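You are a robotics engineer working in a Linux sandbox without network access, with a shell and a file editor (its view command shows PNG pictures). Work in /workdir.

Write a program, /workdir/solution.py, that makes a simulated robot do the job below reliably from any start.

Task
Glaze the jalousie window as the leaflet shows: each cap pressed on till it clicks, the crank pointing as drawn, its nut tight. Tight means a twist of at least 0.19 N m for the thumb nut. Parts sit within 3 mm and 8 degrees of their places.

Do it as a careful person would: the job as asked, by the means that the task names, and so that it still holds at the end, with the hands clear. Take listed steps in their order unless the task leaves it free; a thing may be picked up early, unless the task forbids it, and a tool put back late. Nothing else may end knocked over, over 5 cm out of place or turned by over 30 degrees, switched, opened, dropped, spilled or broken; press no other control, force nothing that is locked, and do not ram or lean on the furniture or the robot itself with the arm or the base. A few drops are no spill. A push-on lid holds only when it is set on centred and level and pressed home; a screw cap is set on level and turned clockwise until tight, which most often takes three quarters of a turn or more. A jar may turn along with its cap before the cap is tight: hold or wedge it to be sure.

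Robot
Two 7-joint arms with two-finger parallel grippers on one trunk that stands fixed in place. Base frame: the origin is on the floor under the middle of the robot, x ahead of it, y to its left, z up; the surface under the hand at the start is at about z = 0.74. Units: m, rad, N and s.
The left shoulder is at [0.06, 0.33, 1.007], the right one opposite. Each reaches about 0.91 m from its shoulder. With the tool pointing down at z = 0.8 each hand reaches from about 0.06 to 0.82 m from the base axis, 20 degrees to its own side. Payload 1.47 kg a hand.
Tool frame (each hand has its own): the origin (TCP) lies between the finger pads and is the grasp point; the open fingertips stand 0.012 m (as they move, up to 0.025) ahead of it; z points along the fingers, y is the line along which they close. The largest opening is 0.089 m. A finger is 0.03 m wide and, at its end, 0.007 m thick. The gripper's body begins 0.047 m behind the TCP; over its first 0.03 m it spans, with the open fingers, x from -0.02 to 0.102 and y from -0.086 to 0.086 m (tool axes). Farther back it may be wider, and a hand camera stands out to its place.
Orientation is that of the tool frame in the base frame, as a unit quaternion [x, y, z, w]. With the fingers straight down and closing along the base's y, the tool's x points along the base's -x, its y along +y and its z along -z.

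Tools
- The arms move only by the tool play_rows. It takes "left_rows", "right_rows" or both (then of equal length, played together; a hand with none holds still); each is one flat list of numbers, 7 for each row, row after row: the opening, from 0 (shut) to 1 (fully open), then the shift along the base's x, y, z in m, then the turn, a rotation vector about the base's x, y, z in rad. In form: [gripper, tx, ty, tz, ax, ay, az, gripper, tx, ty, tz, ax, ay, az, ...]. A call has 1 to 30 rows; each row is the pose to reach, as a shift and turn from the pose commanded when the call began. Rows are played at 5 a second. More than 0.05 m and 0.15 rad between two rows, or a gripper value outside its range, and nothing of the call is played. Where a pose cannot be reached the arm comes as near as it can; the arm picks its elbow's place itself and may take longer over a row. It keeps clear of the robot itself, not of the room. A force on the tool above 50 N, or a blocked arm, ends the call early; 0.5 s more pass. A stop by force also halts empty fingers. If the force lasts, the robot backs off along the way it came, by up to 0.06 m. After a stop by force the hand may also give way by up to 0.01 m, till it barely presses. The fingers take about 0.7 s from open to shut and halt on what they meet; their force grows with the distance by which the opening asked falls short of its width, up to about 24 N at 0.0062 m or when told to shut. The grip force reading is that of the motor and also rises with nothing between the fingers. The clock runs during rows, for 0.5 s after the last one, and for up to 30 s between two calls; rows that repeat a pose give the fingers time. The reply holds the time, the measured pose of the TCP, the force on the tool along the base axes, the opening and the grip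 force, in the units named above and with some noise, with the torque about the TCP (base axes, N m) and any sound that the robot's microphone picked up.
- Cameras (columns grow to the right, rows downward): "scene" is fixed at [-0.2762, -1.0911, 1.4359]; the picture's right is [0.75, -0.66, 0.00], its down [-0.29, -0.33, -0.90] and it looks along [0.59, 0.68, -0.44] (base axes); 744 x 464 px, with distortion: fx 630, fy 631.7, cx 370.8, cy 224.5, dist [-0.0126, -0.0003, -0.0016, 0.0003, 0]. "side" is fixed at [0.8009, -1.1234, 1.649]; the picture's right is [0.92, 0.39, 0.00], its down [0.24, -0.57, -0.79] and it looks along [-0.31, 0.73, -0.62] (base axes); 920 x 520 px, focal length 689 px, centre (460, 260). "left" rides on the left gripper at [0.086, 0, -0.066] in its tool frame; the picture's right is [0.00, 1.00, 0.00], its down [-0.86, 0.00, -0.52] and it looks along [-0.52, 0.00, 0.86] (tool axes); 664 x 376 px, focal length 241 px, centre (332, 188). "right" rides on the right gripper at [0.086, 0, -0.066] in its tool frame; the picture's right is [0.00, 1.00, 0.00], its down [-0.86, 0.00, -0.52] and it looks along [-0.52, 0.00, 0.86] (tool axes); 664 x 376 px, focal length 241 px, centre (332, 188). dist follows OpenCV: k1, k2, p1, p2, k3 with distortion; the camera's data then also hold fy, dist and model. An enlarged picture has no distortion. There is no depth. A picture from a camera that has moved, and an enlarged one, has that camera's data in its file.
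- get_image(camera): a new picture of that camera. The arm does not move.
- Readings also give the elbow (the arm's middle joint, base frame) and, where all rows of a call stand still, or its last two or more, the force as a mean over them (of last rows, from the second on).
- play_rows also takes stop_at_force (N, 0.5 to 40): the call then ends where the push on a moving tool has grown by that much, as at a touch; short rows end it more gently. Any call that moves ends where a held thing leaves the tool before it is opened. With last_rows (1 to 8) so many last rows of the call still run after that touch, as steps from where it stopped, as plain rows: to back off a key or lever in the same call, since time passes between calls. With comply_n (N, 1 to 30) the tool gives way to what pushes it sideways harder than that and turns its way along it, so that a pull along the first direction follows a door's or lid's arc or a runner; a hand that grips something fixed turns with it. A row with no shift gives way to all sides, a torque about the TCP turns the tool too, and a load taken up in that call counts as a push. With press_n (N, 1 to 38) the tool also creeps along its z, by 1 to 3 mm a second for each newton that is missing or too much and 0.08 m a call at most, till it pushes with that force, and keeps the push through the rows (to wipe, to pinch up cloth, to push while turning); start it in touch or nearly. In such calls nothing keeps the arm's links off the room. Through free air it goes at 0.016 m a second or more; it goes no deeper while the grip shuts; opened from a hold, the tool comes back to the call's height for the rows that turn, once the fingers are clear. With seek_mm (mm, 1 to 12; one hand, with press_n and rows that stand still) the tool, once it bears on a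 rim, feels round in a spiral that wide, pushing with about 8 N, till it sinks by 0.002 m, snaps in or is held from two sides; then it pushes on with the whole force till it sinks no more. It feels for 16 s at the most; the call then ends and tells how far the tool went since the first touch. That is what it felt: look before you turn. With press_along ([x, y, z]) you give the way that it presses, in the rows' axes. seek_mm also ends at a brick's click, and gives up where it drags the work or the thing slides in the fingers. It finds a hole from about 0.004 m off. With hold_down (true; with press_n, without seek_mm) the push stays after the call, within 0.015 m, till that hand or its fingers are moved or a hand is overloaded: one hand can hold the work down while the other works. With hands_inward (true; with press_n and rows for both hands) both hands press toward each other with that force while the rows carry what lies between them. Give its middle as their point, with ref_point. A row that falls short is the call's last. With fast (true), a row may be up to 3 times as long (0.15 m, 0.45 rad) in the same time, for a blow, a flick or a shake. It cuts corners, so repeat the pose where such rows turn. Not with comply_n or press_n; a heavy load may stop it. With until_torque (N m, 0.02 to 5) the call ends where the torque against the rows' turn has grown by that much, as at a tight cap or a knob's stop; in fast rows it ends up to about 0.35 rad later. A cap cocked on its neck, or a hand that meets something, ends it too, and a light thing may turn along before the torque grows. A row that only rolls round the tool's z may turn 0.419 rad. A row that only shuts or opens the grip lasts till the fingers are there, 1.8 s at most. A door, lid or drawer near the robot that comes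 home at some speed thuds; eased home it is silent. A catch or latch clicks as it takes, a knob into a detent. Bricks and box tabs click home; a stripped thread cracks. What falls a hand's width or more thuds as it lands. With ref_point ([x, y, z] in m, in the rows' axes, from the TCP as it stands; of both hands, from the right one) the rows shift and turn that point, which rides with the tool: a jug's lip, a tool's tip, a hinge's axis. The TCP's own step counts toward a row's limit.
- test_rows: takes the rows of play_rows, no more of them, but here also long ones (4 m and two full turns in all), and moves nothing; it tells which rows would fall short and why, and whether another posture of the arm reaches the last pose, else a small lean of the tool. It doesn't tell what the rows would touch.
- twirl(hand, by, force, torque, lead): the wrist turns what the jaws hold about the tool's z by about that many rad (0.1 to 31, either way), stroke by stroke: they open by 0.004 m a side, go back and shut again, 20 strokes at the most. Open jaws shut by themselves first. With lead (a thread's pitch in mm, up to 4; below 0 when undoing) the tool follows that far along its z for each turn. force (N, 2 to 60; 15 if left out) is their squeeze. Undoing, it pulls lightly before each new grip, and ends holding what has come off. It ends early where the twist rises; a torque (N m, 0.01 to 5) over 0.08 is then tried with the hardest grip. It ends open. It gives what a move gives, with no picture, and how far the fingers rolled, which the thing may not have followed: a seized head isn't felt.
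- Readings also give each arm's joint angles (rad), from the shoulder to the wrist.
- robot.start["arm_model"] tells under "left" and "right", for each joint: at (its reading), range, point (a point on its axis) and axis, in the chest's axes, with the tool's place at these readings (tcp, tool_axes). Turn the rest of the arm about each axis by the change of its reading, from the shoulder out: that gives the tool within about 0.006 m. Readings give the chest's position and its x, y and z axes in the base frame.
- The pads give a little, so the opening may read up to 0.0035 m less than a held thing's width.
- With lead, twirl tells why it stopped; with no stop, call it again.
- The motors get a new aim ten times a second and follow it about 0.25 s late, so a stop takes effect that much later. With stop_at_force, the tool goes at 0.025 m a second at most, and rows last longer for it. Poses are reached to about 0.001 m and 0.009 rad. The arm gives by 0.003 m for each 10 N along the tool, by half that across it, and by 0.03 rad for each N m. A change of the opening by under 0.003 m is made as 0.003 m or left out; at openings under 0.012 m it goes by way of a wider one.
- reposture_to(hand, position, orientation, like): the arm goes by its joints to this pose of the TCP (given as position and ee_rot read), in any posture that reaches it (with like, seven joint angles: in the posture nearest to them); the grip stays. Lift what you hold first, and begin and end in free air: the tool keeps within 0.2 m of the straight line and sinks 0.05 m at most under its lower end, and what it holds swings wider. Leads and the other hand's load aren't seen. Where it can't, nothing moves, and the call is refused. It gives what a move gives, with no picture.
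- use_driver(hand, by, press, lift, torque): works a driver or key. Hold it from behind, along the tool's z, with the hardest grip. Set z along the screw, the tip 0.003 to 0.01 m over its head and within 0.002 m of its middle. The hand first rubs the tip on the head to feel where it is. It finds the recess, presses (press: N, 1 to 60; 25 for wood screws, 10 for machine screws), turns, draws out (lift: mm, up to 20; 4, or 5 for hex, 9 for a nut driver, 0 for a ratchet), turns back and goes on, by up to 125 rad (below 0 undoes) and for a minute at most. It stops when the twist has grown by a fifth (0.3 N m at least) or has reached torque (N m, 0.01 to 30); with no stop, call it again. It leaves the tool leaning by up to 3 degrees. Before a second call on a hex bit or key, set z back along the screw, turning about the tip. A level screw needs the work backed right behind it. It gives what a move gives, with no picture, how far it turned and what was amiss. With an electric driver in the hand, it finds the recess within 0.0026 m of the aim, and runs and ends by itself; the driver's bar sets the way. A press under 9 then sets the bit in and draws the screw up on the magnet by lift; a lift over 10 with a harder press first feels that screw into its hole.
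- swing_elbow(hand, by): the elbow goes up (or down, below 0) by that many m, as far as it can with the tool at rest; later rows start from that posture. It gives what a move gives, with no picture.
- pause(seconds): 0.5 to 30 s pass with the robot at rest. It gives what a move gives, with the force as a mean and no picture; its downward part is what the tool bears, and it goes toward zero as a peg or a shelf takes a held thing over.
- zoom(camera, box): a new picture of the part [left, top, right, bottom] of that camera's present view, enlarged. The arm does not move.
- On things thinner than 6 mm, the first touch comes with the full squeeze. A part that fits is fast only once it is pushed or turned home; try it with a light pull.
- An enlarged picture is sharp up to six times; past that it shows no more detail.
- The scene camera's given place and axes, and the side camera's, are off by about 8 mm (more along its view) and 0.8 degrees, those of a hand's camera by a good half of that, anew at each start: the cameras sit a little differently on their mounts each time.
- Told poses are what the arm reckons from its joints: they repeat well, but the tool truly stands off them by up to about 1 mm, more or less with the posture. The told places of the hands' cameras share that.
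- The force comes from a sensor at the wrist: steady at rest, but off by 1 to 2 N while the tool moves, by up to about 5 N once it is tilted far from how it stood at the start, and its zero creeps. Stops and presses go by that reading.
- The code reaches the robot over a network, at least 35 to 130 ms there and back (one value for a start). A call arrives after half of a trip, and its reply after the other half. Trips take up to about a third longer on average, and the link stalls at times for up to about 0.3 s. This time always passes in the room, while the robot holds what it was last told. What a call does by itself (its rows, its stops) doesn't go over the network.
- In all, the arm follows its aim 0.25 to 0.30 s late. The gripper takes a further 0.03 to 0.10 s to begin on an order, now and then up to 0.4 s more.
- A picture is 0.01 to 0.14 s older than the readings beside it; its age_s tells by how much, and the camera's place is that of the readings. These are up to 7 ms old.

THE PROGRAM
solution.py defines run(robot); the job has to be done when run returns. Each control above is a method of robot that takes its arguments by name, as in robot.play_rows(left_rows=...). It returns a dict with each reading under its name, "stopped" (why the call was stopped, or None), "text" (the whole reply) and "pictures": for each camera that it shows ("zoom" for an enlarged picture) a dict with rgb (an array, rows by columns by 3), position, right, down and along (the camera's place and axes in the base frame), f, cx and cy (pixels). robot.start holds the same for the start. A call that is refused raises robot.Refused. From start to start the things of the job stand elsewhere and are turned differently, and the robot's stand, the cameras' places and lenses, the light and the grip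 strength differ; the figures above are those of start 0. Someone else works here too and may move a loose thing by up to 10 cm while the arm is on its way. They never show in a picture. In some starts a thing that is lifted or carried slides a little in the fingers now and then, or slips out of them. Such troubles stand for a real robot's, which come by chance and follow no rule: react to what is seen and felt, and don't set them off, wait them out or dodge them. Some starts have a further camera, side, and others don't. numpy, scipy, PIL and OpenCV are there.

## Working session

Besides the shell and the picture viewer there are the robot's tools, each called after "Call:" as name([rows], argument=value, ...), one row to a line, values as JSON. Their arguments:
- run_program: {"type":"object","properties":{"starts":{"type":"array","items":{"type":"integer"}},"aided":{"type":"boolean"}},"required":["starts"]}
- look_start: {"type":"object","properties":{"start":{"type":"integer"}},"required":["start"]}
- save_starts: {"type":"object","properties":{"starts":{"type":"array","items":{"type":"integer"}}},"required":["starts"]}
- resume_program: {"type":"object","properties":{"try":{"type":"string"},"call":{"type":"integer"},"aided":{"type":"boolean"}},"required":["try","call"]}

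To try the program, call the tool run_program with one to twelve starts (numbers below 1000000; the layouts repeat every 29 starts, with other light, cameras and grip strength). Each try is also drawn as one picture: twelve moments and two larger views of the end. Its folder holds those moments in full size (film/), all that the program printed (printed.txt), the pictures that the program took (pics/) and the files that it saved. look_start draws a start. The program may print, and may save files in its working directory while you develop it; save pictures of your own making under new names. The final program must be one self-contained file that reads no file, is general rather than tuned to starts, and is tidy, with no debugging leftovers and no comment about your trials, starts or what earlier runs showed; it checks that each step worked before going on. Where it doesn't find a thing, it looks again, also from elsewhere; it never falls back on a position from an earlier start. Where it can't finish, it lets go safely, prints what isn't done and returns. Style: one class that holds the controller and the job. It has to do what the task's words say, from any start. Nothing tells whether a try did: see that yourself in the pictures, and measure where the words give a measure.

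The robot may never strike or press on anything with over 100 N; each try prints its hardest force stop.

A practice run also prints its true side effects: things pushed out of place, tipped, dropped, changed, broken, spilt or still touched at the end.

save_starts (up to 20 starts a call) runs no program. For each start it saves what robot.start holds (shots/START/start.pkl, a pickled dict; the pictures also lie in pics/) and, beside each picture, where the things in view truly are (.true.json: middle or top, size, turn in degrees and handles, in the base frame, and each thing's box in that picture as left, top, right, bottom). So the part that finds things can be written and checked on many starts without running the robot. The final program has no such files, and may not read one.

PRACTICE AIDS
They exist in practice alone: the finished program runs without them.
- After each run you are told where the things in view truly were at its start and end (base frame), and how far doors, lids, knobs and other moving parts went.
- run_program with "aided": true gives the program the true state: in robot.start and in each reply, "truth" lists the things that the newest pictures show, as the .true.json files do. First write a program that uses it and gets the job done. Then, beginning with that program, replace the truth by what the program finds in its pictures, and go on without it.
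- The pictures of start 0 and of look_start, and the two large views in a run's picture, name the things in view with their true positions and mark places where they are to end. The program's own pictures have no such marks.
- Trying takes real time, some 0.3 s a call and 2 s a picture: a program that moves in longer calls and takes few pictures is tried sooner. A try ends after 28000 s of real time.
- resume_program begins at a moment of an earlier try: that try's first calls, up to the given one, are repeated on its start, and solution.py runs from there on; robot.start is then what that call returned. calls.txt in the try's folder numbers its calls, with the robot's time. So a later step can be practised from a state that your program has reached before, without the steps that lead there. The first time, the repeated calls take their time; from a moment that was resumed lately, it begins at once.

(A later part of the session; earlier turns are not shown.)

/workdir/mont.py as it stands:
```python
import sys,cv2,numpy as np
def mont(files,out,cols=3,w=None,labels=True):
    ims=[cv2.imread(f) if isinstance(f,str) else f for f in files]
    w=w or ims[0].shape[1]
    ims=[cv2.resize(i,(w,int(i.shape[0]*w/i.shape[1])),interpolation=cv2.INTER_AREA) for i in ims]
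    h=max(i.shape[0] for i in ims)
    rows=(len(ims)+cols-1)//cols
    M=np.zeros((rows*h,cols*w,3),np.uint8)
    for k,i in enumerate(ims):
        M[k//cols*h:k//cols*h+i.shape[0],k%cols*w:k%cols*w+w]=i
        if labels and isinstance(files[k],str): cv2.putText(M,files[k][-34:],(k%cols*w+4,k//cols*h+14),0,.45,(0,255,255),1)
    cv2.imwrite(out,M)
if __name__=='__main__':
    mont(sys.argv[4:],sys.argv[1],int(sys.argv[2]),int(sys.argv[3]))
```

Call:
run_program(starts=[0,2,4,5,6,7])

```text
start 0: the program ran to its end; ended at 612 s after 491 calls; force stops 0; side effects: none; picture: runs/029_start0/film.png
truly, at the start (base frame, m): green slat middle [0.49, 0.353, 0.798], turned -105.0 degrees; green slat middle [0.47, 0.276, 0.798], turned -105.0 degrees; frosted slat middle [0.501, 0.392, 0.798], turned -105.0 degrees; frosted slat middle [0.48, 0.315, 0.798], turned -105.0 degrees; window crank middle [0.346, -0.29, 0.757], turned -8.0 degrees; clip cap middle [0.43, -0.058, 0.748], turned -169.0 degrees; clip cap middle [0.469, 0.018, 0.748], turned 69.0 degrees; clip cap middle [0.664, -0.385, 0.748], turned 147.0 degrees; clip cap middle [0.573, -0.29, 0.748], turned 19.0 degrees; clip cap middle [0.378, -0.396, 0.748], turned -85.0 degrees; clip cap middle [0.525, -0.263, 0.748], turned -26.0 degrees; clip cap middle [0.518, -0.022, 0.748], turned -7.0 degrees; clip cap middle [0.642, -0.029, 0.748], turned -114.0 degrees; thumb nut middle [0.545, -0.528, 0.747], turned -17.0 degrees; slat holder middle [0.485, 0.334, 0.76], turned -105.0 degrees
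truly, at the end (base frame, m): green slat middle [0.465, 0.071, 0.804], turned -90.0 degrees; green slat middle [0.465, 0.16, 0.804], turned -90.0 degrees; frosted slat middle [0.465, -0.107, 0.804], turned -90.0 degrees; frosted slat middle [0.465, -0.018, 0.804], turned -90.0 degrees; window crank middle [0.385, -0.2, 0.813], turned -30.0 degrees; clip cap middle [0.359, -0.018, 0.863], turned 90.0 degrees; clip cap middle [0.359, 0.071, 0.863], turned 90.0 degrees; clip cap middle [0.571, 0.071, 0.863], turned 90.0 degrees; clip cap middle [0.571, -0.018, 0.863], turned 91.0 degrees; clip cap middle [0.571, 0.16, 0.863], turned -90.0 degrees; clip cap middle [0.359, 0.16, 0.863], turned -89.0 degrees; clip cap middle [0.571, -0.107, 0.863], turned -90.0 degrees; clip cap middle [0.359, -0.107, 0.863], turned -90.0 degrees; thumb nut middle [0.36, -0.185, 0.815], turned -45.0 degrees; slat holder middle [0.485, 0.334, 0.76], turned -105.0 degrees
real 529

start 2: the program ran to its end; ended at 631 s after 528 calls; force stops 0; side effects: none; picture: runs/029_start2/film.png
truly, at the start (base frame, m): green slat middle [0.427, 0.565, 0.798], turned -77.0 degrees; green slat middle [0.444, 0.487, 0.798], turned -77.0 degrees; frosted slat middle [0.418, 0.604, 0.798], turned -77.0 degrees; frosted slat middle [0.435, 0.526, 0.798], turned -77.0 degrees; window crank middle [0.52, 0.115, 0.757], turned -124.0 degrees; clip cap middle [0.411, 0.031, 0.748], turned -140.0 degrees; clip cap middle [0.673, -0.326, 0.748], turned 95.0 degrees; clip cap middle [0.462, -0.128, 0.748], turned -104.0 degrees; clip cap middle [0.3, 0.0, 0.748], turned 101.0 degrees; clip cap middle [0.322, -0.272, 0.748], turned 56.0 degrees; clip cap middle [0.576,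 -0.328, 0.748], turned -94.0 degrees; clip cap middle [0.517, 0.034, 0.748], turned -66.0 degrees; clip cap middle [0.399, -0.107, 0.748], turned -116.0 degrees; thumb nut middle [0.622, -0.06, 0.747], turned 12.0 degrees; slat holder middle [0.431, 0.546, 0.76], turned -77.0 degrees
truly, at the end (base frame, m): green slat middle [0.466, 0.272, 0.804], turned -90.0 degrees; green slat middle [0.466, 0.36, 0.804], turned -90.0 degrees; frosted slat middle [0.465, 0.094, 0.804], turned -90.0 degrees; frosted slat middle [0.465, 0.183, 0.804], turned -90.0 degrees; window crank middle [0.385, 0.0, 0.813], turned -30.0 degrees; clip cap middle [0.359, 0.271, 0.863], turned 90.0 degrees; clip cap middle [0.571, 0.182, 0.863], turned 90.0 degrees; clip cap middle [0.359, 0.36, 0.863], turned -89.0 degrees; clip cap middle [0.571, 0.271, 0.863], turned 90.0 degrees; clip cap middle [0.571, 0.36, 0.863], turned 89.0 degrees; clip cap middle [0.571, 0.093, 0.863], turned -90.0 degrees; clip cap middle [0.359, 0.093, 0.863], turned -90.0 degrees; clip cap middle [0.359, 0.182, 0.863], turned -89.0 degrees; thumb nut middle [0.36, 0.015, 0.815], turned -6.0 degrees; slat holder middle [0.43, 0.547, 0.76], turned -78.0 degrees
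real 516

start 4: the program ran to its end; ended at 690 s after 554 calls; force stops 0; side effects: jl nut is still touched; picture: runs/029_start4/film.png
truly, at the start (base frame, m): green slat middle [0.66, 0.47, 0.798], turned -93.0 degrees; green slat middle [0.656, 0.39, 0.798], turned -93.0 degrees; frosted slat middle [0.661, 0.51, 0.798], turned -93.0 degrees; frosted slat middle [0.658, 0.43, 0.798], turned -93.0 degrees; window crank middle [0.611, 0.045, 0.757], turned 28.0 degrees; clip cap middle [0.508, -0.305, 0.748], turned 171.0 degrees; clip cap middle [0.463, -0.381, 0.748], turned 136.0 degrees; clip cap middle [0.606, -0.18, 0.748], turned -83.0 degrees; clip cap middle [0.552, -0.081, 0.748], turned -101.0 degrees; clip cap middle [0.558, -0.239, 0.748], turned 145.0 degrees; clip cap middle [0.482, -0.172, 0.748], turned 81.0 degrees; clip cap middle [0.677, -0.358, 0.748], turned 73.0 degrees; clip cap middle [0.567, -0.468, 0.748], turned 87.0 degrees; thumb nut middle [0.666, -0.079, 0.747], turned 85.0 degrees
truly, at the end (base frame, m): green slat middle [0.565, 0.17, 0.804], turned -90.0 degrees; green slat middle [0.566, 0.259, 0.804], turned -90.0 degrees; frosted slat middle [0.565, -0.007, 0.804], turned -90.0 degrees; frosted slat middle [0.565, 0.081, 0.804], turned -90.0 degrees; window crank middle [0.487, -0.1, 0.811], turned -30.0 degrees; clip cap middle [0.671, -0.007, 0.863], turned 90.0 degrees; clip cap middle [0.671, 0.171, 0.863], turned 90.0 degrees; clip cap middle [0.459, 0.082, 0.863], turned -90.0 degrees; clip cap middle [0.459, 0.171, 0.863], turned -90.0 degrees; clip cap middle [0.671, 0.26, 0.863], turned 90.0 degrees; clip cap middle [0.459, -0.007, 0.863], turned 90.0 degrees; clip cap middle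 [0.671, 0.082, 0.863], turned 90.0 degrees; clip cap middle [0.459, 0.26, 0.863], turned 90.0 degrees; thumb nut middle [0.366, -0.522, 1.051], turned 64.0 degrees; slat holder middle [0.659, 0.45, 0.76], turned -93.0 degrees
real 583

start 5: the program ran to its end; ended at 649 s after 496 calls; force stops 0; side effects: none; picture: runs/029_start5/film.png
truly, at the start (base frame, m): green slat middle [0.554, 0.463, 0.798], turned -85.0 degrees; green slat middle [0.561, 0.383, 0.798], turned -85.0 degrees; frosted slat middle [0.551, 0.503, 0.798], turned -85.0 degrees; frosted slat middle [0.558, 0.423, 0.798], turned -85.0 degrees; window crank middle [0.718, -0.195, 0.757], turned -82.0 degrees; clip cap middle [0.495, 0.136, 0.748], turned -17.0 degrees; clip cap middle [0.478, -0.476, 0.748], turned -44.0 degrees; clip cap middle [0.726, -0.317, 0.748], turned 13.0 degrees; clip cap middle [0.493, -0.088, 0.748], turned 110.0 degrees; clip cap middle [0.451, -0.302, 0.748], turned 72.0 degrees; clip cap middle [0.598, -0.123, 0.748], turned 25.0 degrees; clip cap middle [0.46, -0.029, 0.748], turned 73.0 degrees; clip cap middle [0.771, -0.257, 0.748], turned -66.0 degrees; thumb nut middle [0.585, -0.247, 0.747], turned -56.0 degrees
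truly, at the end (base frame, m): green slat middle [0.515, 0.121, 0.804], turned -90.0 degrees; green slat middle [0.515, 0.21, 0.804], turned -90.0 degrees; frosted slat middle [0.516, -0.057, 0.804], turned -90.0 degrees; frosted slat middle [0.515, 0.032, 0.804], turned -90.0 degrees; window crank middle [0.435, -0.15, 0.813], turned -30.0 degrees; clip cap middle [0.409, -0.057, 0.863], turned -90.0 degrees; clip cap middle [0.621, 0.121, 0.863], turned -90.0 degrees; clip cap middle [0.621, 0.032, 0.863], turned 90.0 degrees; clip cap middle [0.409, 0.032, 0.863], turned 90.0 degrees; clip cap middle [0.621, 0.21, 0.863], turned 90.0 degrees; clip cap middle [0.409, 0.121, 0.863], turned -90.0 degrees; clip cap middle [0.409, 0.21, 0.863], turned -90.0 degrees; clip cap middle [0.621, -0.057, 0.863], turned -90.0 degrees; thumb nut middle [0.41, -0.135, 0.815], turned -76.0 degrees; slat holder middle [0.556, 0.443, 0.76], turned -85.0 degrees
real 540

start 6: the program ran to its end; ended at 768 s after 605 calls; force stops 0; side effects: none; picture: runs/029_start6/film.png
truly, at the start (base frame, m): green slat middle [0.659, 0.412, 0.798], turned -90.0 degrees; green slat middle [0.659, 0.332, 0.798], turned -90.0 degrees; frosted slat middle [0.659, 0.452, 0.798], turned -90.0 degrees; frosted slat middle [0.659, 0.372, 0.798], turned -90.0 degrees; window crank middle [0.452, -0.218, 0.757], turned 65.0 degrees; clip cap middle [0.656, -0.036, 0.748], turned -32.0 degrees; clip cap middle [0.786, -0.052, 0.748], turned -145.0 degrees; clip cap middle [0.676, -0.318, 0.748], turned 118.0 degrees; clip cap middle [0.549, -0.059, 0.748], turned -111.0 degrees; clip cap middle [0.417, -0.336, 0.748], turned 146.0 degrees; clip cap middle [0.588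, -0.207, 0.748], turned 168.0 degrees; clip cap middle [0.68, -0.193, 0.748], turned -92.0 degrees; clip cap middle [0.599, -0.113, 0.748], turned 36.0 degrees; thumb nut middle [0.74, -0.198, 0.747], turned 161.0 degrees
truly, at the end (base frame, m): green slat middle [0.566, 0.122, 0.804], turned -90.0 degrees; green slat middle [0.565, 0.211, 0.804], turned -90.0 degrees; frosted slat middle [0.564, -0.056, 0.804], turned -90.0 degrees; frosted slat middle [0.564, 0.033, 0.804], turned -90.0 degrees; window crank middle [0.485, -0.15, 0.813], turned -30.0 degrees; clip cap middle [0.459, 0.032, 0.863], turned -90.0 degrees; clip cap middle [0.671, 0.032, 0.863], turned -90.0 degrees; clip cap middle [0.671, 0.121, 0.863], turned 91.0 degrees; clip cap middle [0.459, 0.21, 0.863], turned 90.0 degrees; clip cap middle [0.671, 0.21, 0.863], turned 90.0 degrees; clip cap middle [0.671, -0.057, 0.863], turned 90.0 degrees; clip cap middle [0.459, -0.057, 0.863], turned -90.0 degrees; clip cap middle [0.459, 0.121, 0.863], turned -90.0 degrees; thumb nut middle [0.46, -0.135, 0.815], turned 141.0 degrees
real 640

start 7: the program ran to its end; ended at 599 s after 548 calls; force stops 0; side effects: none; picture: runs/029_start7/film.png
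truly, at the start (base frame, m): green slat middle [0.402, 0.341, 0.798], turned -91.0 degrees; green slat middle [0.4, 0.261, 0.798], turned -91.0 degrees; frosted slat middle [0.402, 0.381, 0.798], turned -91.0 degrees; frosted slat middle [0.401, 0.301, 0.798], turned -91.0 degrees; window crank middle [0.657, -0.53, 0.757], turned 31.0 degrees; clip cap middle [0.443, 0.079, 0.748], turned 159.0 degrees; clip cap middle [0.671, -0.107, 0.748], turned -128.0 degrees; clip cap middle [0.45, -0.374, 0.748], turned 130.0 degrees; clip cap middle [0.595, -0.369, 0.748], turned -164.0 degrees; clip cap middle [0.615, -0.227, 0.748], turned 170.0 degrees; clip cap middle [0.528, -0.519, 0.748], turned -109.0 degrees; clip cap middle [0.385, -0.253, 0.748], turned -15.0 degrees; clip cap middle [0.659, -0.3, 0.748], turned 102.0 degrees; thumb nut middle [0.463, -0.156, 0.747], turned 120.0 degrees; slat holder middle [0.401, 0.321, 0.76], turned -91.0 degrees
truly, at the end (base frame, m): green slat middle [0.466, 0.071, 0.804], turned -90.0 degrees; green slat middle [0.466, 0.161, 0.804], turned -90.0 degrees; frosted slat middle [0.466, -0.107, 0.804], turned -90.0 degrees; frosted slat middle [0.465, -0.017, 0.804], turned -90.0 degrees; window crank middle [0.518, -0.444, 0.75], turned -99.0 degrees; clip cap middle [0.359, 0.071, 0.863], turned 90.0 degrees; clip cap middle [0.359, 0.16, 0.863], turned 90.0 degrees; clip cap middle [0.571, 0.071, 0.863], turned 89.0 degrees; clip cap middle [0.571, -0.107, 0.863], turned -90.0 degrees; clip cap middle [0.359, -0.018, 0.863], turned 90.0 degrees; clip cap middle [0.571, -0.018, 0.863], turned -90.0 degrees; clip cap middle [0.359, -0.107, 0.863], turned -90.0 degrees; clip cap middle [0.571, 0.16, 0.863], turned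 90.0 degrees; thumb nut middle [0.424, -0.27, 0.747], turned -179.0 degrees; slat holder middle [0.401, 0.321, 0.76], turned -91.0 degrees
real 499
```

```bash
cd /workdir; ./sm 029
```

```text
### 029_start0  == the_thumb_nut: call 489 t=610 real=528
slat 1: the slat does not go down its slot
the thumb nut: the place for the nut does not look as it should
The window is glazed.
### 029_start2  == the_thumb_nut: call 526 t=627 real=514
far cap 1: a cap is no longer where it lay
The window is glazed.
### 029_start4  == the_thumb_nut: call 552 t=686 real=580
far cap 2: the cap does not go on
near cap 1: a cap is no longer where it lay
near cap 3: the place for the cap does not look as it should
the thumb nut: the place for the nut does not look as it should
the thumb nut: the place for the nut does not look as it should
the thumb nut: a nut is no longer where it lay
the thumb nut: the place for the nut does not look as it should
the thumb nut: the place for the nut does not look as it should
the thumb nut: the place for the nut does not look as it should
Not done: the thumb nut
### 029_start5  == the_thumb_nut: call 494 t=645 real=538
The window is glazed.
### 029_start6  == the_thumb_nut: call 603 t=765 real=638
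near cap 4: a cap is no longer where it lay
near cap 4: a cap is no longer where it lay
near cap 4: a cap is no longer where it lay
 [454] t=551.7 play_rows {'stop_at_force': 2.5} STOP stopped in row 16 (right hand): the held thing left the tool []
near cap 4: the cap slipped from the fingers
The window is glazed.
### 029_start7  == the_crank: call 546 t=596 real=498
clearing the frame: a nut is no longer where it lay
slat 3: the slat does not go down its slot
 [403] t=487.9 play_rows {'fast': True} STOP stopped in row 16 (right hand): the held thing left the tool ['heard: thud']
the crank: the crank slipped from the fingers
the crank: no part that is needed is in sight and in reach
the crank: no part that is needed is in sight and in reach
the crank: no part that is needed is in sight and in reach
the crank: no part that is needed is in sight and in reach
the crank: no part that is needed is in sight and in reach
Not done: the crank, the thumb nut
```

```bash
cd /workdir; ./lg runs/029_start4 | grep -B7 -E '^(far cap 2|near cap 3)' | cut -c1-150; ./lg runs/029_start4 | sed -n '/== near_cap_4/,$p' | grep -v 'part#' | cut -c1-150 | head -40; echo; ./lg runs/029_start0 | grep -B7 -A8 -E '^(slat 1|the thumb)' | cut -c1-150
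```

```text
 [271] lower to 2.6 f3 -> 7.4 [0.4 -0.1 7.4 0. -0.1 -0.1] [0.1, 1.2, 0.9] STOP
 [274] t=340.5 {f: 3} STOP row 8 force []
 [274] lower to 2.6 f3 -> 7.3 [0.1 -0.6 7.3 0. -0.1 -0.1] [0.2, 0.9, 0.7] STOP
 [277] t=343.9 {f: 3} STOP row 6 force []
 [277] lower to 2.6 f3 -> 7.2 [0.5 0.4 7.2 0. -0.1 0.4] [0.2, 0.9, 0.7] STOP
 [282] t=349.7 {f: 3} STOP row 8 force []
 [282] lower to 2.6 f3 -> 7.2 [-0.3 0.2 7.2 -0.2 0.3 -0. ] [0.2, 0.7, 0.9] STOP
far cap 2: the cap does not go on
--
== near_cap_2: call 395 t=493 real=418
 take [395] cap at [607.5 -182.5 8.2] right cost 0.5 pitch 10 slide 0 w 20 open 34 head 8
 part#113 cap True m0.46 g0.72 n92 [604.9 -180.4 738.4 7.8]
 lifted t= 502.9 19.9 28.1 [0.1, 0.7, 0.4]
 fit#114 [405] sight_frame m0.28 n397 d [0.5 0.1 0.8 -0.2 0. -0. ]
 fit#115 [406] check_load m0.44 n66 d [-0.9 -0. 0.9 0. -0.1 -0. ]
 fit#116 [406] aim m0.08 n137 d [0.3 0. -0. 0. -0. -0. ]
near cap 3: the place for the cap does not look as it should
== near_cap_4: call 440 t=544 real=461
 take [440] crank at [438. -248.5 0.3] right cost 0.5 pitch 10 slide 0 w 24 open 38 head 0
 lifted t= 554.3 24.4 27.5 [-0.1, 0.5, -0.3]
 fit#127 [452] sight_frame m0.36 n143 d [-0.5 1.4 -0.4 -0. 0. -0. ]
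 fit#128 [453] check_load m0.53 n104 d [-0.2 0.4 -0.7 -0.3 -0.4 -0.1]
 fit#129 [453] aim m0.19 n180 d [0.4 -0.1 -0. -0. 0. -0. ]
 [457] lower to 19.3 f3 -> 19.2 [-0.1 -0.2 19.2 0.1 -0.3 0.1] [0.4, 0.5, -0.4] 
 [458] t=564.0 {f: 3} STOP row 4 force []
 [458] lower to 8.5 f3 -> 11.9 [0.2 0.6 11.9 0.4 0.1 0.2] [0.6, 0.6, 0.5] STOP
 [459] t=565.6 {f: 5} STOP row 5 force []
 [459] lower to -5.0 f5 -> 11.9 [0.2 0.7 11.9 0.4 0.1 0.2] [0.2, 0.7, 0.7] STOP
 [460] t=568.8 {'press_n': 10, 'seek_mm': 2, 'press_along': [0, 0, -1]} STOP stopped in row 5 (right hand): it sank and bears again, or is held from t
 [461] t=570.3 {f: 5} STOP row 4 force []
 [461] lower to -5.0 f5 -> 0.2 [-1.4 0.8 0.2 -0.2 -0. -0.4] [0.4, 0.5, 0.3] STOP
 fit#130 [464] confirm m0.50 n121 d [-1.6 1. 2.7 -0.3 5.7 -0. ]
== the_crank: call 464 t=572 real=483
 take [464] nut at [434.9 -188.7 -0. ] right cost 0.0 pitch 0 slide 0 w 25 open 39 head 15
 lifted t= 582.1 24.4 27.7 [0.3, 0.3, -0.1]
 fit#132 [475] sight_frame m0.29 n129 d [-0.2 1.2 0.2 -0. 0. -0. ]
 fit#133 [476] check_load m0.20 n94 d [0.3 -0. -0.3 -0. -0.2 0. ]
 fit#134 [476] aim m0.10 n69 d [0.3 0.6 -0. 0. -0. -0. ]
the thumb nut: the place for the nut does not look as it should
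 fit#135 [480] sight_frame m0.38 n124 d [-0.3 1.4 0.6 -0. -0. -0.1]
 fit#136 [481] check_load m0.11 n96 d [0.6 -0. 0.1 -0. 0. 0. ]
 fit#137 [481] aim m0.14 n87 d [0.2 0.3 -0. 0. -0. -0. ]
the thumb nut: the place for the nut does not look as it should
 [485] t=601.2 {f: 2.5} STOP row 23 force []
 [485] lower to -8.0 f2.5 -> -0.2 [-0.1 0.3 -0.2 0.2 -0. 0.1] [0.5, 0.5, 0.1] STOP
 fit#138 [490] sight_frame m0.32 n596 d [1. 0.2 1.5 0. -0. 0.1]
 take [491] nut at [524.2 -171. -0. ] right cost 0.1 pitch 0 slide 0 w 25 open 39 head 75
the thumb nut: a nut is no longer where it lay
 fit#141 [498] sight_frame m0.31 n591 d [0.9 0.1 2.2 0. -0.1 0. ]
 take [499] nut at [571. -150.1 0. ] right cost 1.4 pitch 10 slide 0 w 25 open 39 head 90
 lifted t= 630.1 24.4 27.6 [0.2, 0.3, -0.2]
 [511] t=638.0 {f: 2.5} STOP row 22 force []
 [511] lower to -8.0 f2.5 -> -0.3 [0.7 0.5 -0.3 0. 0. -0.1] [0.4, 0.4, 0.2] STOP
 take [513] nut at [525.3 -171.2 0.1] right cost 0.1 pitch 0 slide 0 w 25 open 39 head 75
 lifted t= 648.5 24.8 28.3 [0.3, 0.4, -0.1]
 fit#145 [523] sight_frame m0.30 n136 d [-0.7 1. 0.2 -0. -0.1 -0. ]
 fit#146 [524] check_load m0.13 n96 d [0.5 0. -0.1 0. -0.5 0. ]

 fit#28 [104] sight_frame m0.34 n997 d [-1. 0.1 -0.5 -0.1 0. -0. ]
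 fit#29 [105] sight_frame m0.38 n798 d [0.2 0.5 0.6 0. -0.1 0. ]
 fit#30 [105] slat_from_side m0.55 n121 d [1.1 1.2 0.1 0.1 0. 0. ]
 fit#31 [107] sight_frame m0.39 n787 d [0.3 0.5 0.4 0. -0.1 0. ]
 fit#32 [107] slat_from_side m0.57 n116 d [0.6 0.8 0.9 0.2 -0. 0. ]
 [113] t=130.1 {f: 5} STOP row 4 force []
 [113] lower to -6.0 f5 -> 6.5 [-0.3 -0.4 6.5 0. 0. 0.1] [-0.4, -0.1, -2.7] STOP
slat 1: the slat does not go down its slot
 fit#33 [121] sight_frame m0.34 n1003 d [-0.7 -0.1 -0.3 -0. 0. -0.1]
 fit#34 [122] sight_frame m0.38 n799 d [0.3 0.3 0.5 0. -0.1 0.1]
 fit#35 [122] slat_from_side m0.56 n122 d [1.4 1. -5.6 0.1 0.2 0. ]
 fit#36 [126] sight_frame m0.39 n785 d [0.3 0.3 0.5 0. -0.1 0.1]
 fit#37 [126] slat_from_side m0.56 n117 d [0.1 0.5 -0.1 0.1 -0.1 -0. ]
 [130] t=152.9 {f: 5} STOP row 9 force []
 [130] lower to -6.0 f5 -> -0.1 [-0.1 -0.1 -0.1 0.2 0.1 -0.1] [-0.3, -0.3, -2.8] STOP
 fit#38 [133] sight_frame m0.36 n525 d [0.2 0.3 -1.3 -0. 0.1 0. ]
--
== the_crank: call 389 t=461 real=404
 take [389] nut at [543.7 -530.2 -0. ] right cost 0.0 pitch 0 slide 0 w 25 open 39 head -15
 part#109 nut True m0.46 g0.00 n102 [544.6 -526.6 739.8 -0. ]
 lifted t= 472.1 24.8 23.5 [0.1, 0.1, -0.4]
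 fit#110 [401] sight_frame m0.39 n122 d [0.6 1.2 -1.1 0. -0. -0. ]
 fit#111 [402] check_load m0.19 n100 d [0.3 -0. 0.1 0. -1.1 0. ]
 fit#112 [402] aim m0.10 n61 d [0.4 0.6 -0. 0. 0. 0. ]
the thumb nut: the place for the nut does not look as it should
 fit#113 [406] sight_frame m0.41 n128 d [0.7 1.2 -0.7 0. -0. -0. ]
 fit#114 [407] check_load m0.23 n100 d [0.1 -0. 0. 0. -0.6 -0. ]
 fit#115 [407] aim m0.16 n62 d [0.3 0.7 -0. -0. 0. -0. ]
 [409] t=484.6 {f: 3} STOP row 8 force []
 [409] lower to 7.0 f3 -> 10.4 [0.2 -0.1 10.4 -0. -0.2 0. ] [-0.7, 0.2, -0.1] STOP
 [414] t=489.6 {f: 3} STOP row 6 force []
 [414] lower to 7.0 f3 -> 10.8 [-0.3 -0.4 10.8 -0. -0.2 -0.1] [-0.4, 0.4, 0.0] STOP
 [417] lower to 7.0 f3 -> 7.2 [0.6 0.3 7.2 0.3 -0. -0.1] [2.4, -0.4, 0.5] 
```

```bash
cd /workdir; ./lg runs/029_start4 | sed -n '/== far_cap_1/,/== far_cap_2/p' | grep -E 'fit#|take|^far' | cut -c1-150; rm -f v/a.png; python3 mont.py v/a.png 3 560 runs/029_start4/fit/{116,129,134,137}.jpg runs/029_start0/fit/112.jpg $(./lg runs/029_start4 | sed -n '/== far_cap_1/,/== far_cap_2/p' | grep -m1 ' aim' | sed 's/.*fit#\([0-9]*\).*/\1/' | xargs printf 'runs/029_start4/fit/%03d.jpg')
```

```text
 take [233] cap at [461.7 -384.8 45.8] right cost 0.6 pitch 30 slide 0 w 20 open 34 head 46
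 fit#77 [247] sight_frame m0.46 n315 d [0. 0. 1.3 -0.2 -0. -0.1]
 fit#78 [248] check_load m0.25 n60 d [-1.8 0.4 -2.5 0. -1.1 -0. ]
 fit#79 [248] aim m0.28 n185 d [-0.3 0.4 -0. 0. 0. -0. ]
far cap 2: the cap does not go on
 fit#80 [287] sight_frame m0.45 n310 d [-0.2 0.7 1.6 -0.2 -0. -0.1]
 fit#81 [288] check_load m0.40 n79 d [2.6 -0.6 1.4 0. 1.5 -0. ]
 fit#82 [288] aim m0.26 n188 d [-0.1 0.2 -0. -0. 0. 0. ]
 fit#83 [296] confirm m0.63 n92 d [-0. 0.6 2.8 -1. 1.5 0.1]
```

View /workdir/v/a.png

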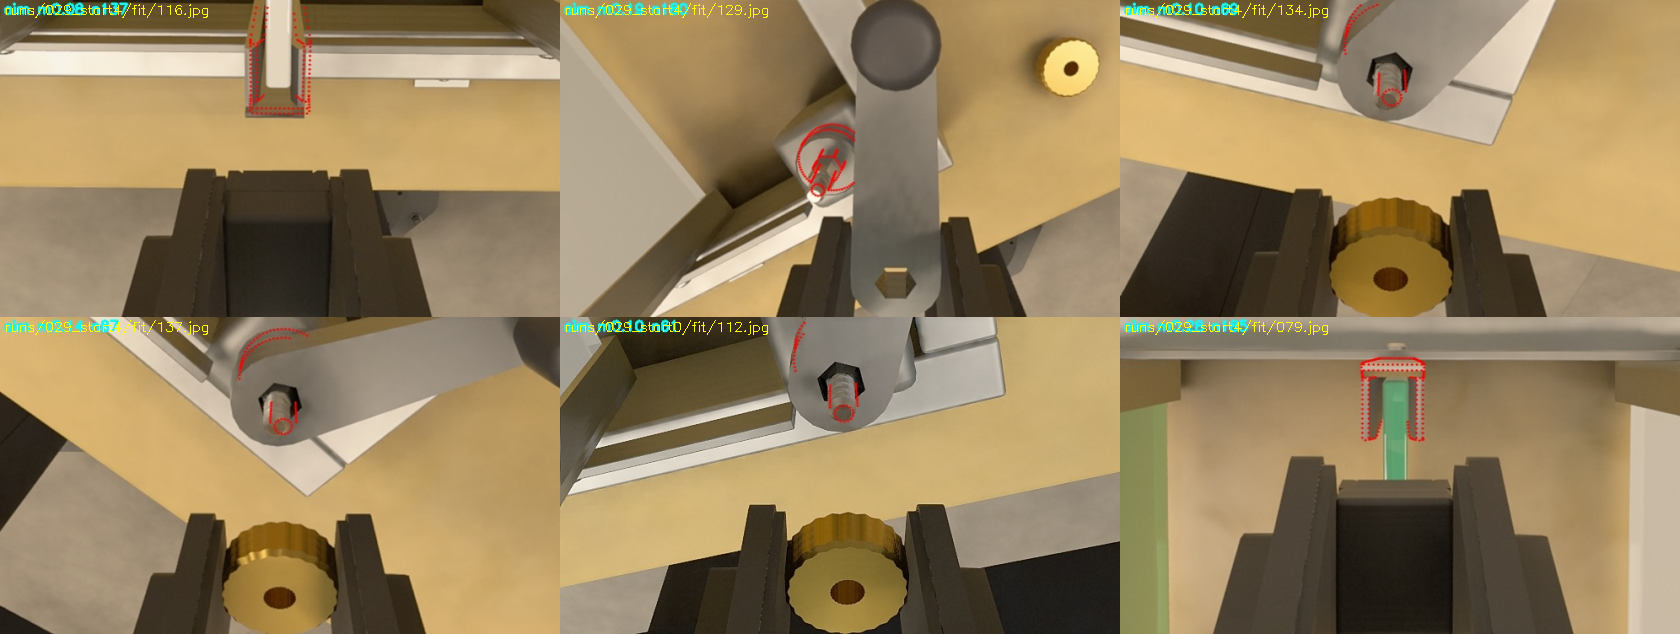

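```bash
cd /workdir; grep -h check_load runs/029*/log.txt | awk '{print $4,$5,$7,$8,$9,$10,$11,$12,$13}' | sed 's/\[ */[/' | awk '{printf "%s | ", $0; if(NR%3==0) print ""}' | cut -c1-170 | head -30; rm -f v/a.png; python3 mont.py v/a.png 2 664 runs/029_start4/fit/{078,081,115,111}.jpg
```

```text
m0.70 n64 [-0.3 0.2 0.1 -0.1 0.1 0. ] | m0.56 n64 [0.3 -0.2 -1.5 -0.1 0.1 0.1] | m0.70 n66 [1. -0.4 -0.7 0. -0. -0.1] | 
m0.67 n64 [0.1 0.3 -1.1 0. -0.1 -0. | m0.61 n64 [0.4 -0.2 -1.1 0.1 -0.1 -0.1] | m0.62 n64 [0.2 -0.3 -0.8 -0.1 0.2 0. | 
m0.46 n75 [-1. -0.3 1.8 -0. 0. 0. ] | m0.63 n60 [-1.7 0.3 -1.1 -0. 0. 0. ] | m0.60 n167 [-0.2 -0.2 -1.4 -0.2 -0.6 0.4]  | 
m0.19 n100 [0.3 -0. 0.1 0. -1.1 0. | m0.23 n100 [0.1 -0. 0. 0. -0.6 -0. | m0.50 n79 [-0.4 -0.5 1.3 -0. 1.2 0. ] | 
m0.64 n71 [-0.6 -0.6 1.1 -0. -0.9 -0. ] | m0.56 n64 [0.6 0.1 -1.5 -0. 0.2 0. | m0.29 n64 [0.2 0.4 -0.6 -0. 0. 0. | 
m0.43 n66 [-0.3 -0.1 0.3 0. 0.1 -0. ] | m0.64 n64 [0.9 0.3 -1.6 -0. 0.1 0. | m0.42 n62 [0.7 -0.2 -0.9 -0. 0.1 -0. | 
m0.44 n62 [0.7 -0.1 -0.9 -0. -0.1 -0. | m0.52 n149 [-0.6 -0.1 -1.7 -0.1 -0.3 1. ] | m0.26 n97 [0.9 -0. -0.4 -0. -0.5 -0. | 
m0.50 n64 [1.7 0.3 1.4 -0. 0.6 0. | m0.25 n60 [-1.8 0.4 -2.5 0. -1.1 -0. ] | m0.40 n79 [2.6 -0.6 1.4 0. 1.5 -0. | 
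m0.41 n66 [-0.4 -0.2 0.6 -0. -0. -0. ] | m0.41 n64 [-1.9 -0.3 -0.1 -0. -0.3 -0. ] | m0.43 n66 [-0.4 -0.2 -0.1 -0. -0. -0. ] | 
m0.63 n62 [1.4 0.2 -2.4 -0. 0.1 -0. | m0.44 n66 [-0.9 -0. 0.9 0. -0.1 -0. ] | m0.48 n66 [-0.7 -0.1 0.5 0. -0.1 -0. ] | 
m0.63 n64 [0.3 0.1 -1. -0. 0.1 0. | m0.53 n104 [-0.2 0.4 -0.7 -0.3 -0.4 -0.1]  | m0.20 n94 [0.3 -0. -0.3 -0. -0.2 0. | 
m0.11 n96 [0.6 -0. 0.1 -0. 0. 0. | m0.13 n96 [0.5 0. -0.1 0. -0.5 0. | m0.26 n96 [1. -0. -0.4 -0. -0.5 -0. | 
m0.12 n94 [-0.3 -0. 0.2 -0. 0. 0. ] | m0.49 n66 [-0.4 0.7 0.9 0. -0.1 -0. ] | m0.72 n64 [0.7 0.1 -1.1 0. 0.2 -0. | 
m0.67 n66 [0.1 -0.4 0.2 -0.1 0. 0. | m0.63 n79 [1.4 -0.1 0.3 -0. -1.6 0. | m0.47 n62 [-0.6 -0.3 -0.1 0. -0.1 -0. ] | 
m0.68 n64 [0.8 0.2 -1.5 -0. 0.1 0. | m0.53 n75 [1.7 0.3 -1.1 0. -0.6 -0. | m0.66 n64 [1.4 0.3 -1.7 0. 0.2 -0. | 
m0.50 n153 [1. -0. -0.5 -0.1 -0.4 0.4] | m0.28 n96 [-0.5 0. -0.7 0. -0.1 -0. ] | m0.24 n63 [0.4 -0. 0.3 0. 0.2 -0. | 
m0.67 n64 [0.5 0.1 -0.7 0. 0.2 -0. | m0.65 n64 [0.5 0.2 -1.1 -0. 0.1 -0. | m0.66 n66 [0.6 0.3 -0.6 -0. 0.2 0. | 
m0.65 n64 [0.1 0.2 -1.1 -0. 0. 0. | m0.51 n79 [1.9 -0. -0.3 0. -1.1 -0. | m0.68 n65 [1.1 0.1 -0.7 0. 0.2 -0. | 
m0.52 n64 [1.3 0.1 -1.9 -0. 0. -0. | m0.41 n143 [0.2 0.1 -0.2 -0.1 0. -0.3] | m0.14 n94 [-0.1 0. 0.1 -0. -0.1 -0. ] | 
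m0.69 n66 [-1.3 -0.1 1.2 0. -0.1 -0. ] | m0.69 n64 [-0.1 0. -0.1 -0. 0. 0. ] | m0.67 n76 [0.8 0.2 -0.4 -0. -0.4 0. | 
m0.65 n66 [0.3 0.1 -0.4 -0. 0.1 0. | m0.64 n64 [-0.6 -0.3 0.3 -0. 0.1 -0. ] | m0.61 n64 [0.1 -0.3 -1. 0. 0.1 -0. | 
m0.51 n62 [0.3 0.4 0.4 -0. 0.1 -0. | m0.68 n79 [1.6 0. 0.5 0. -0.6 -0. | 
```

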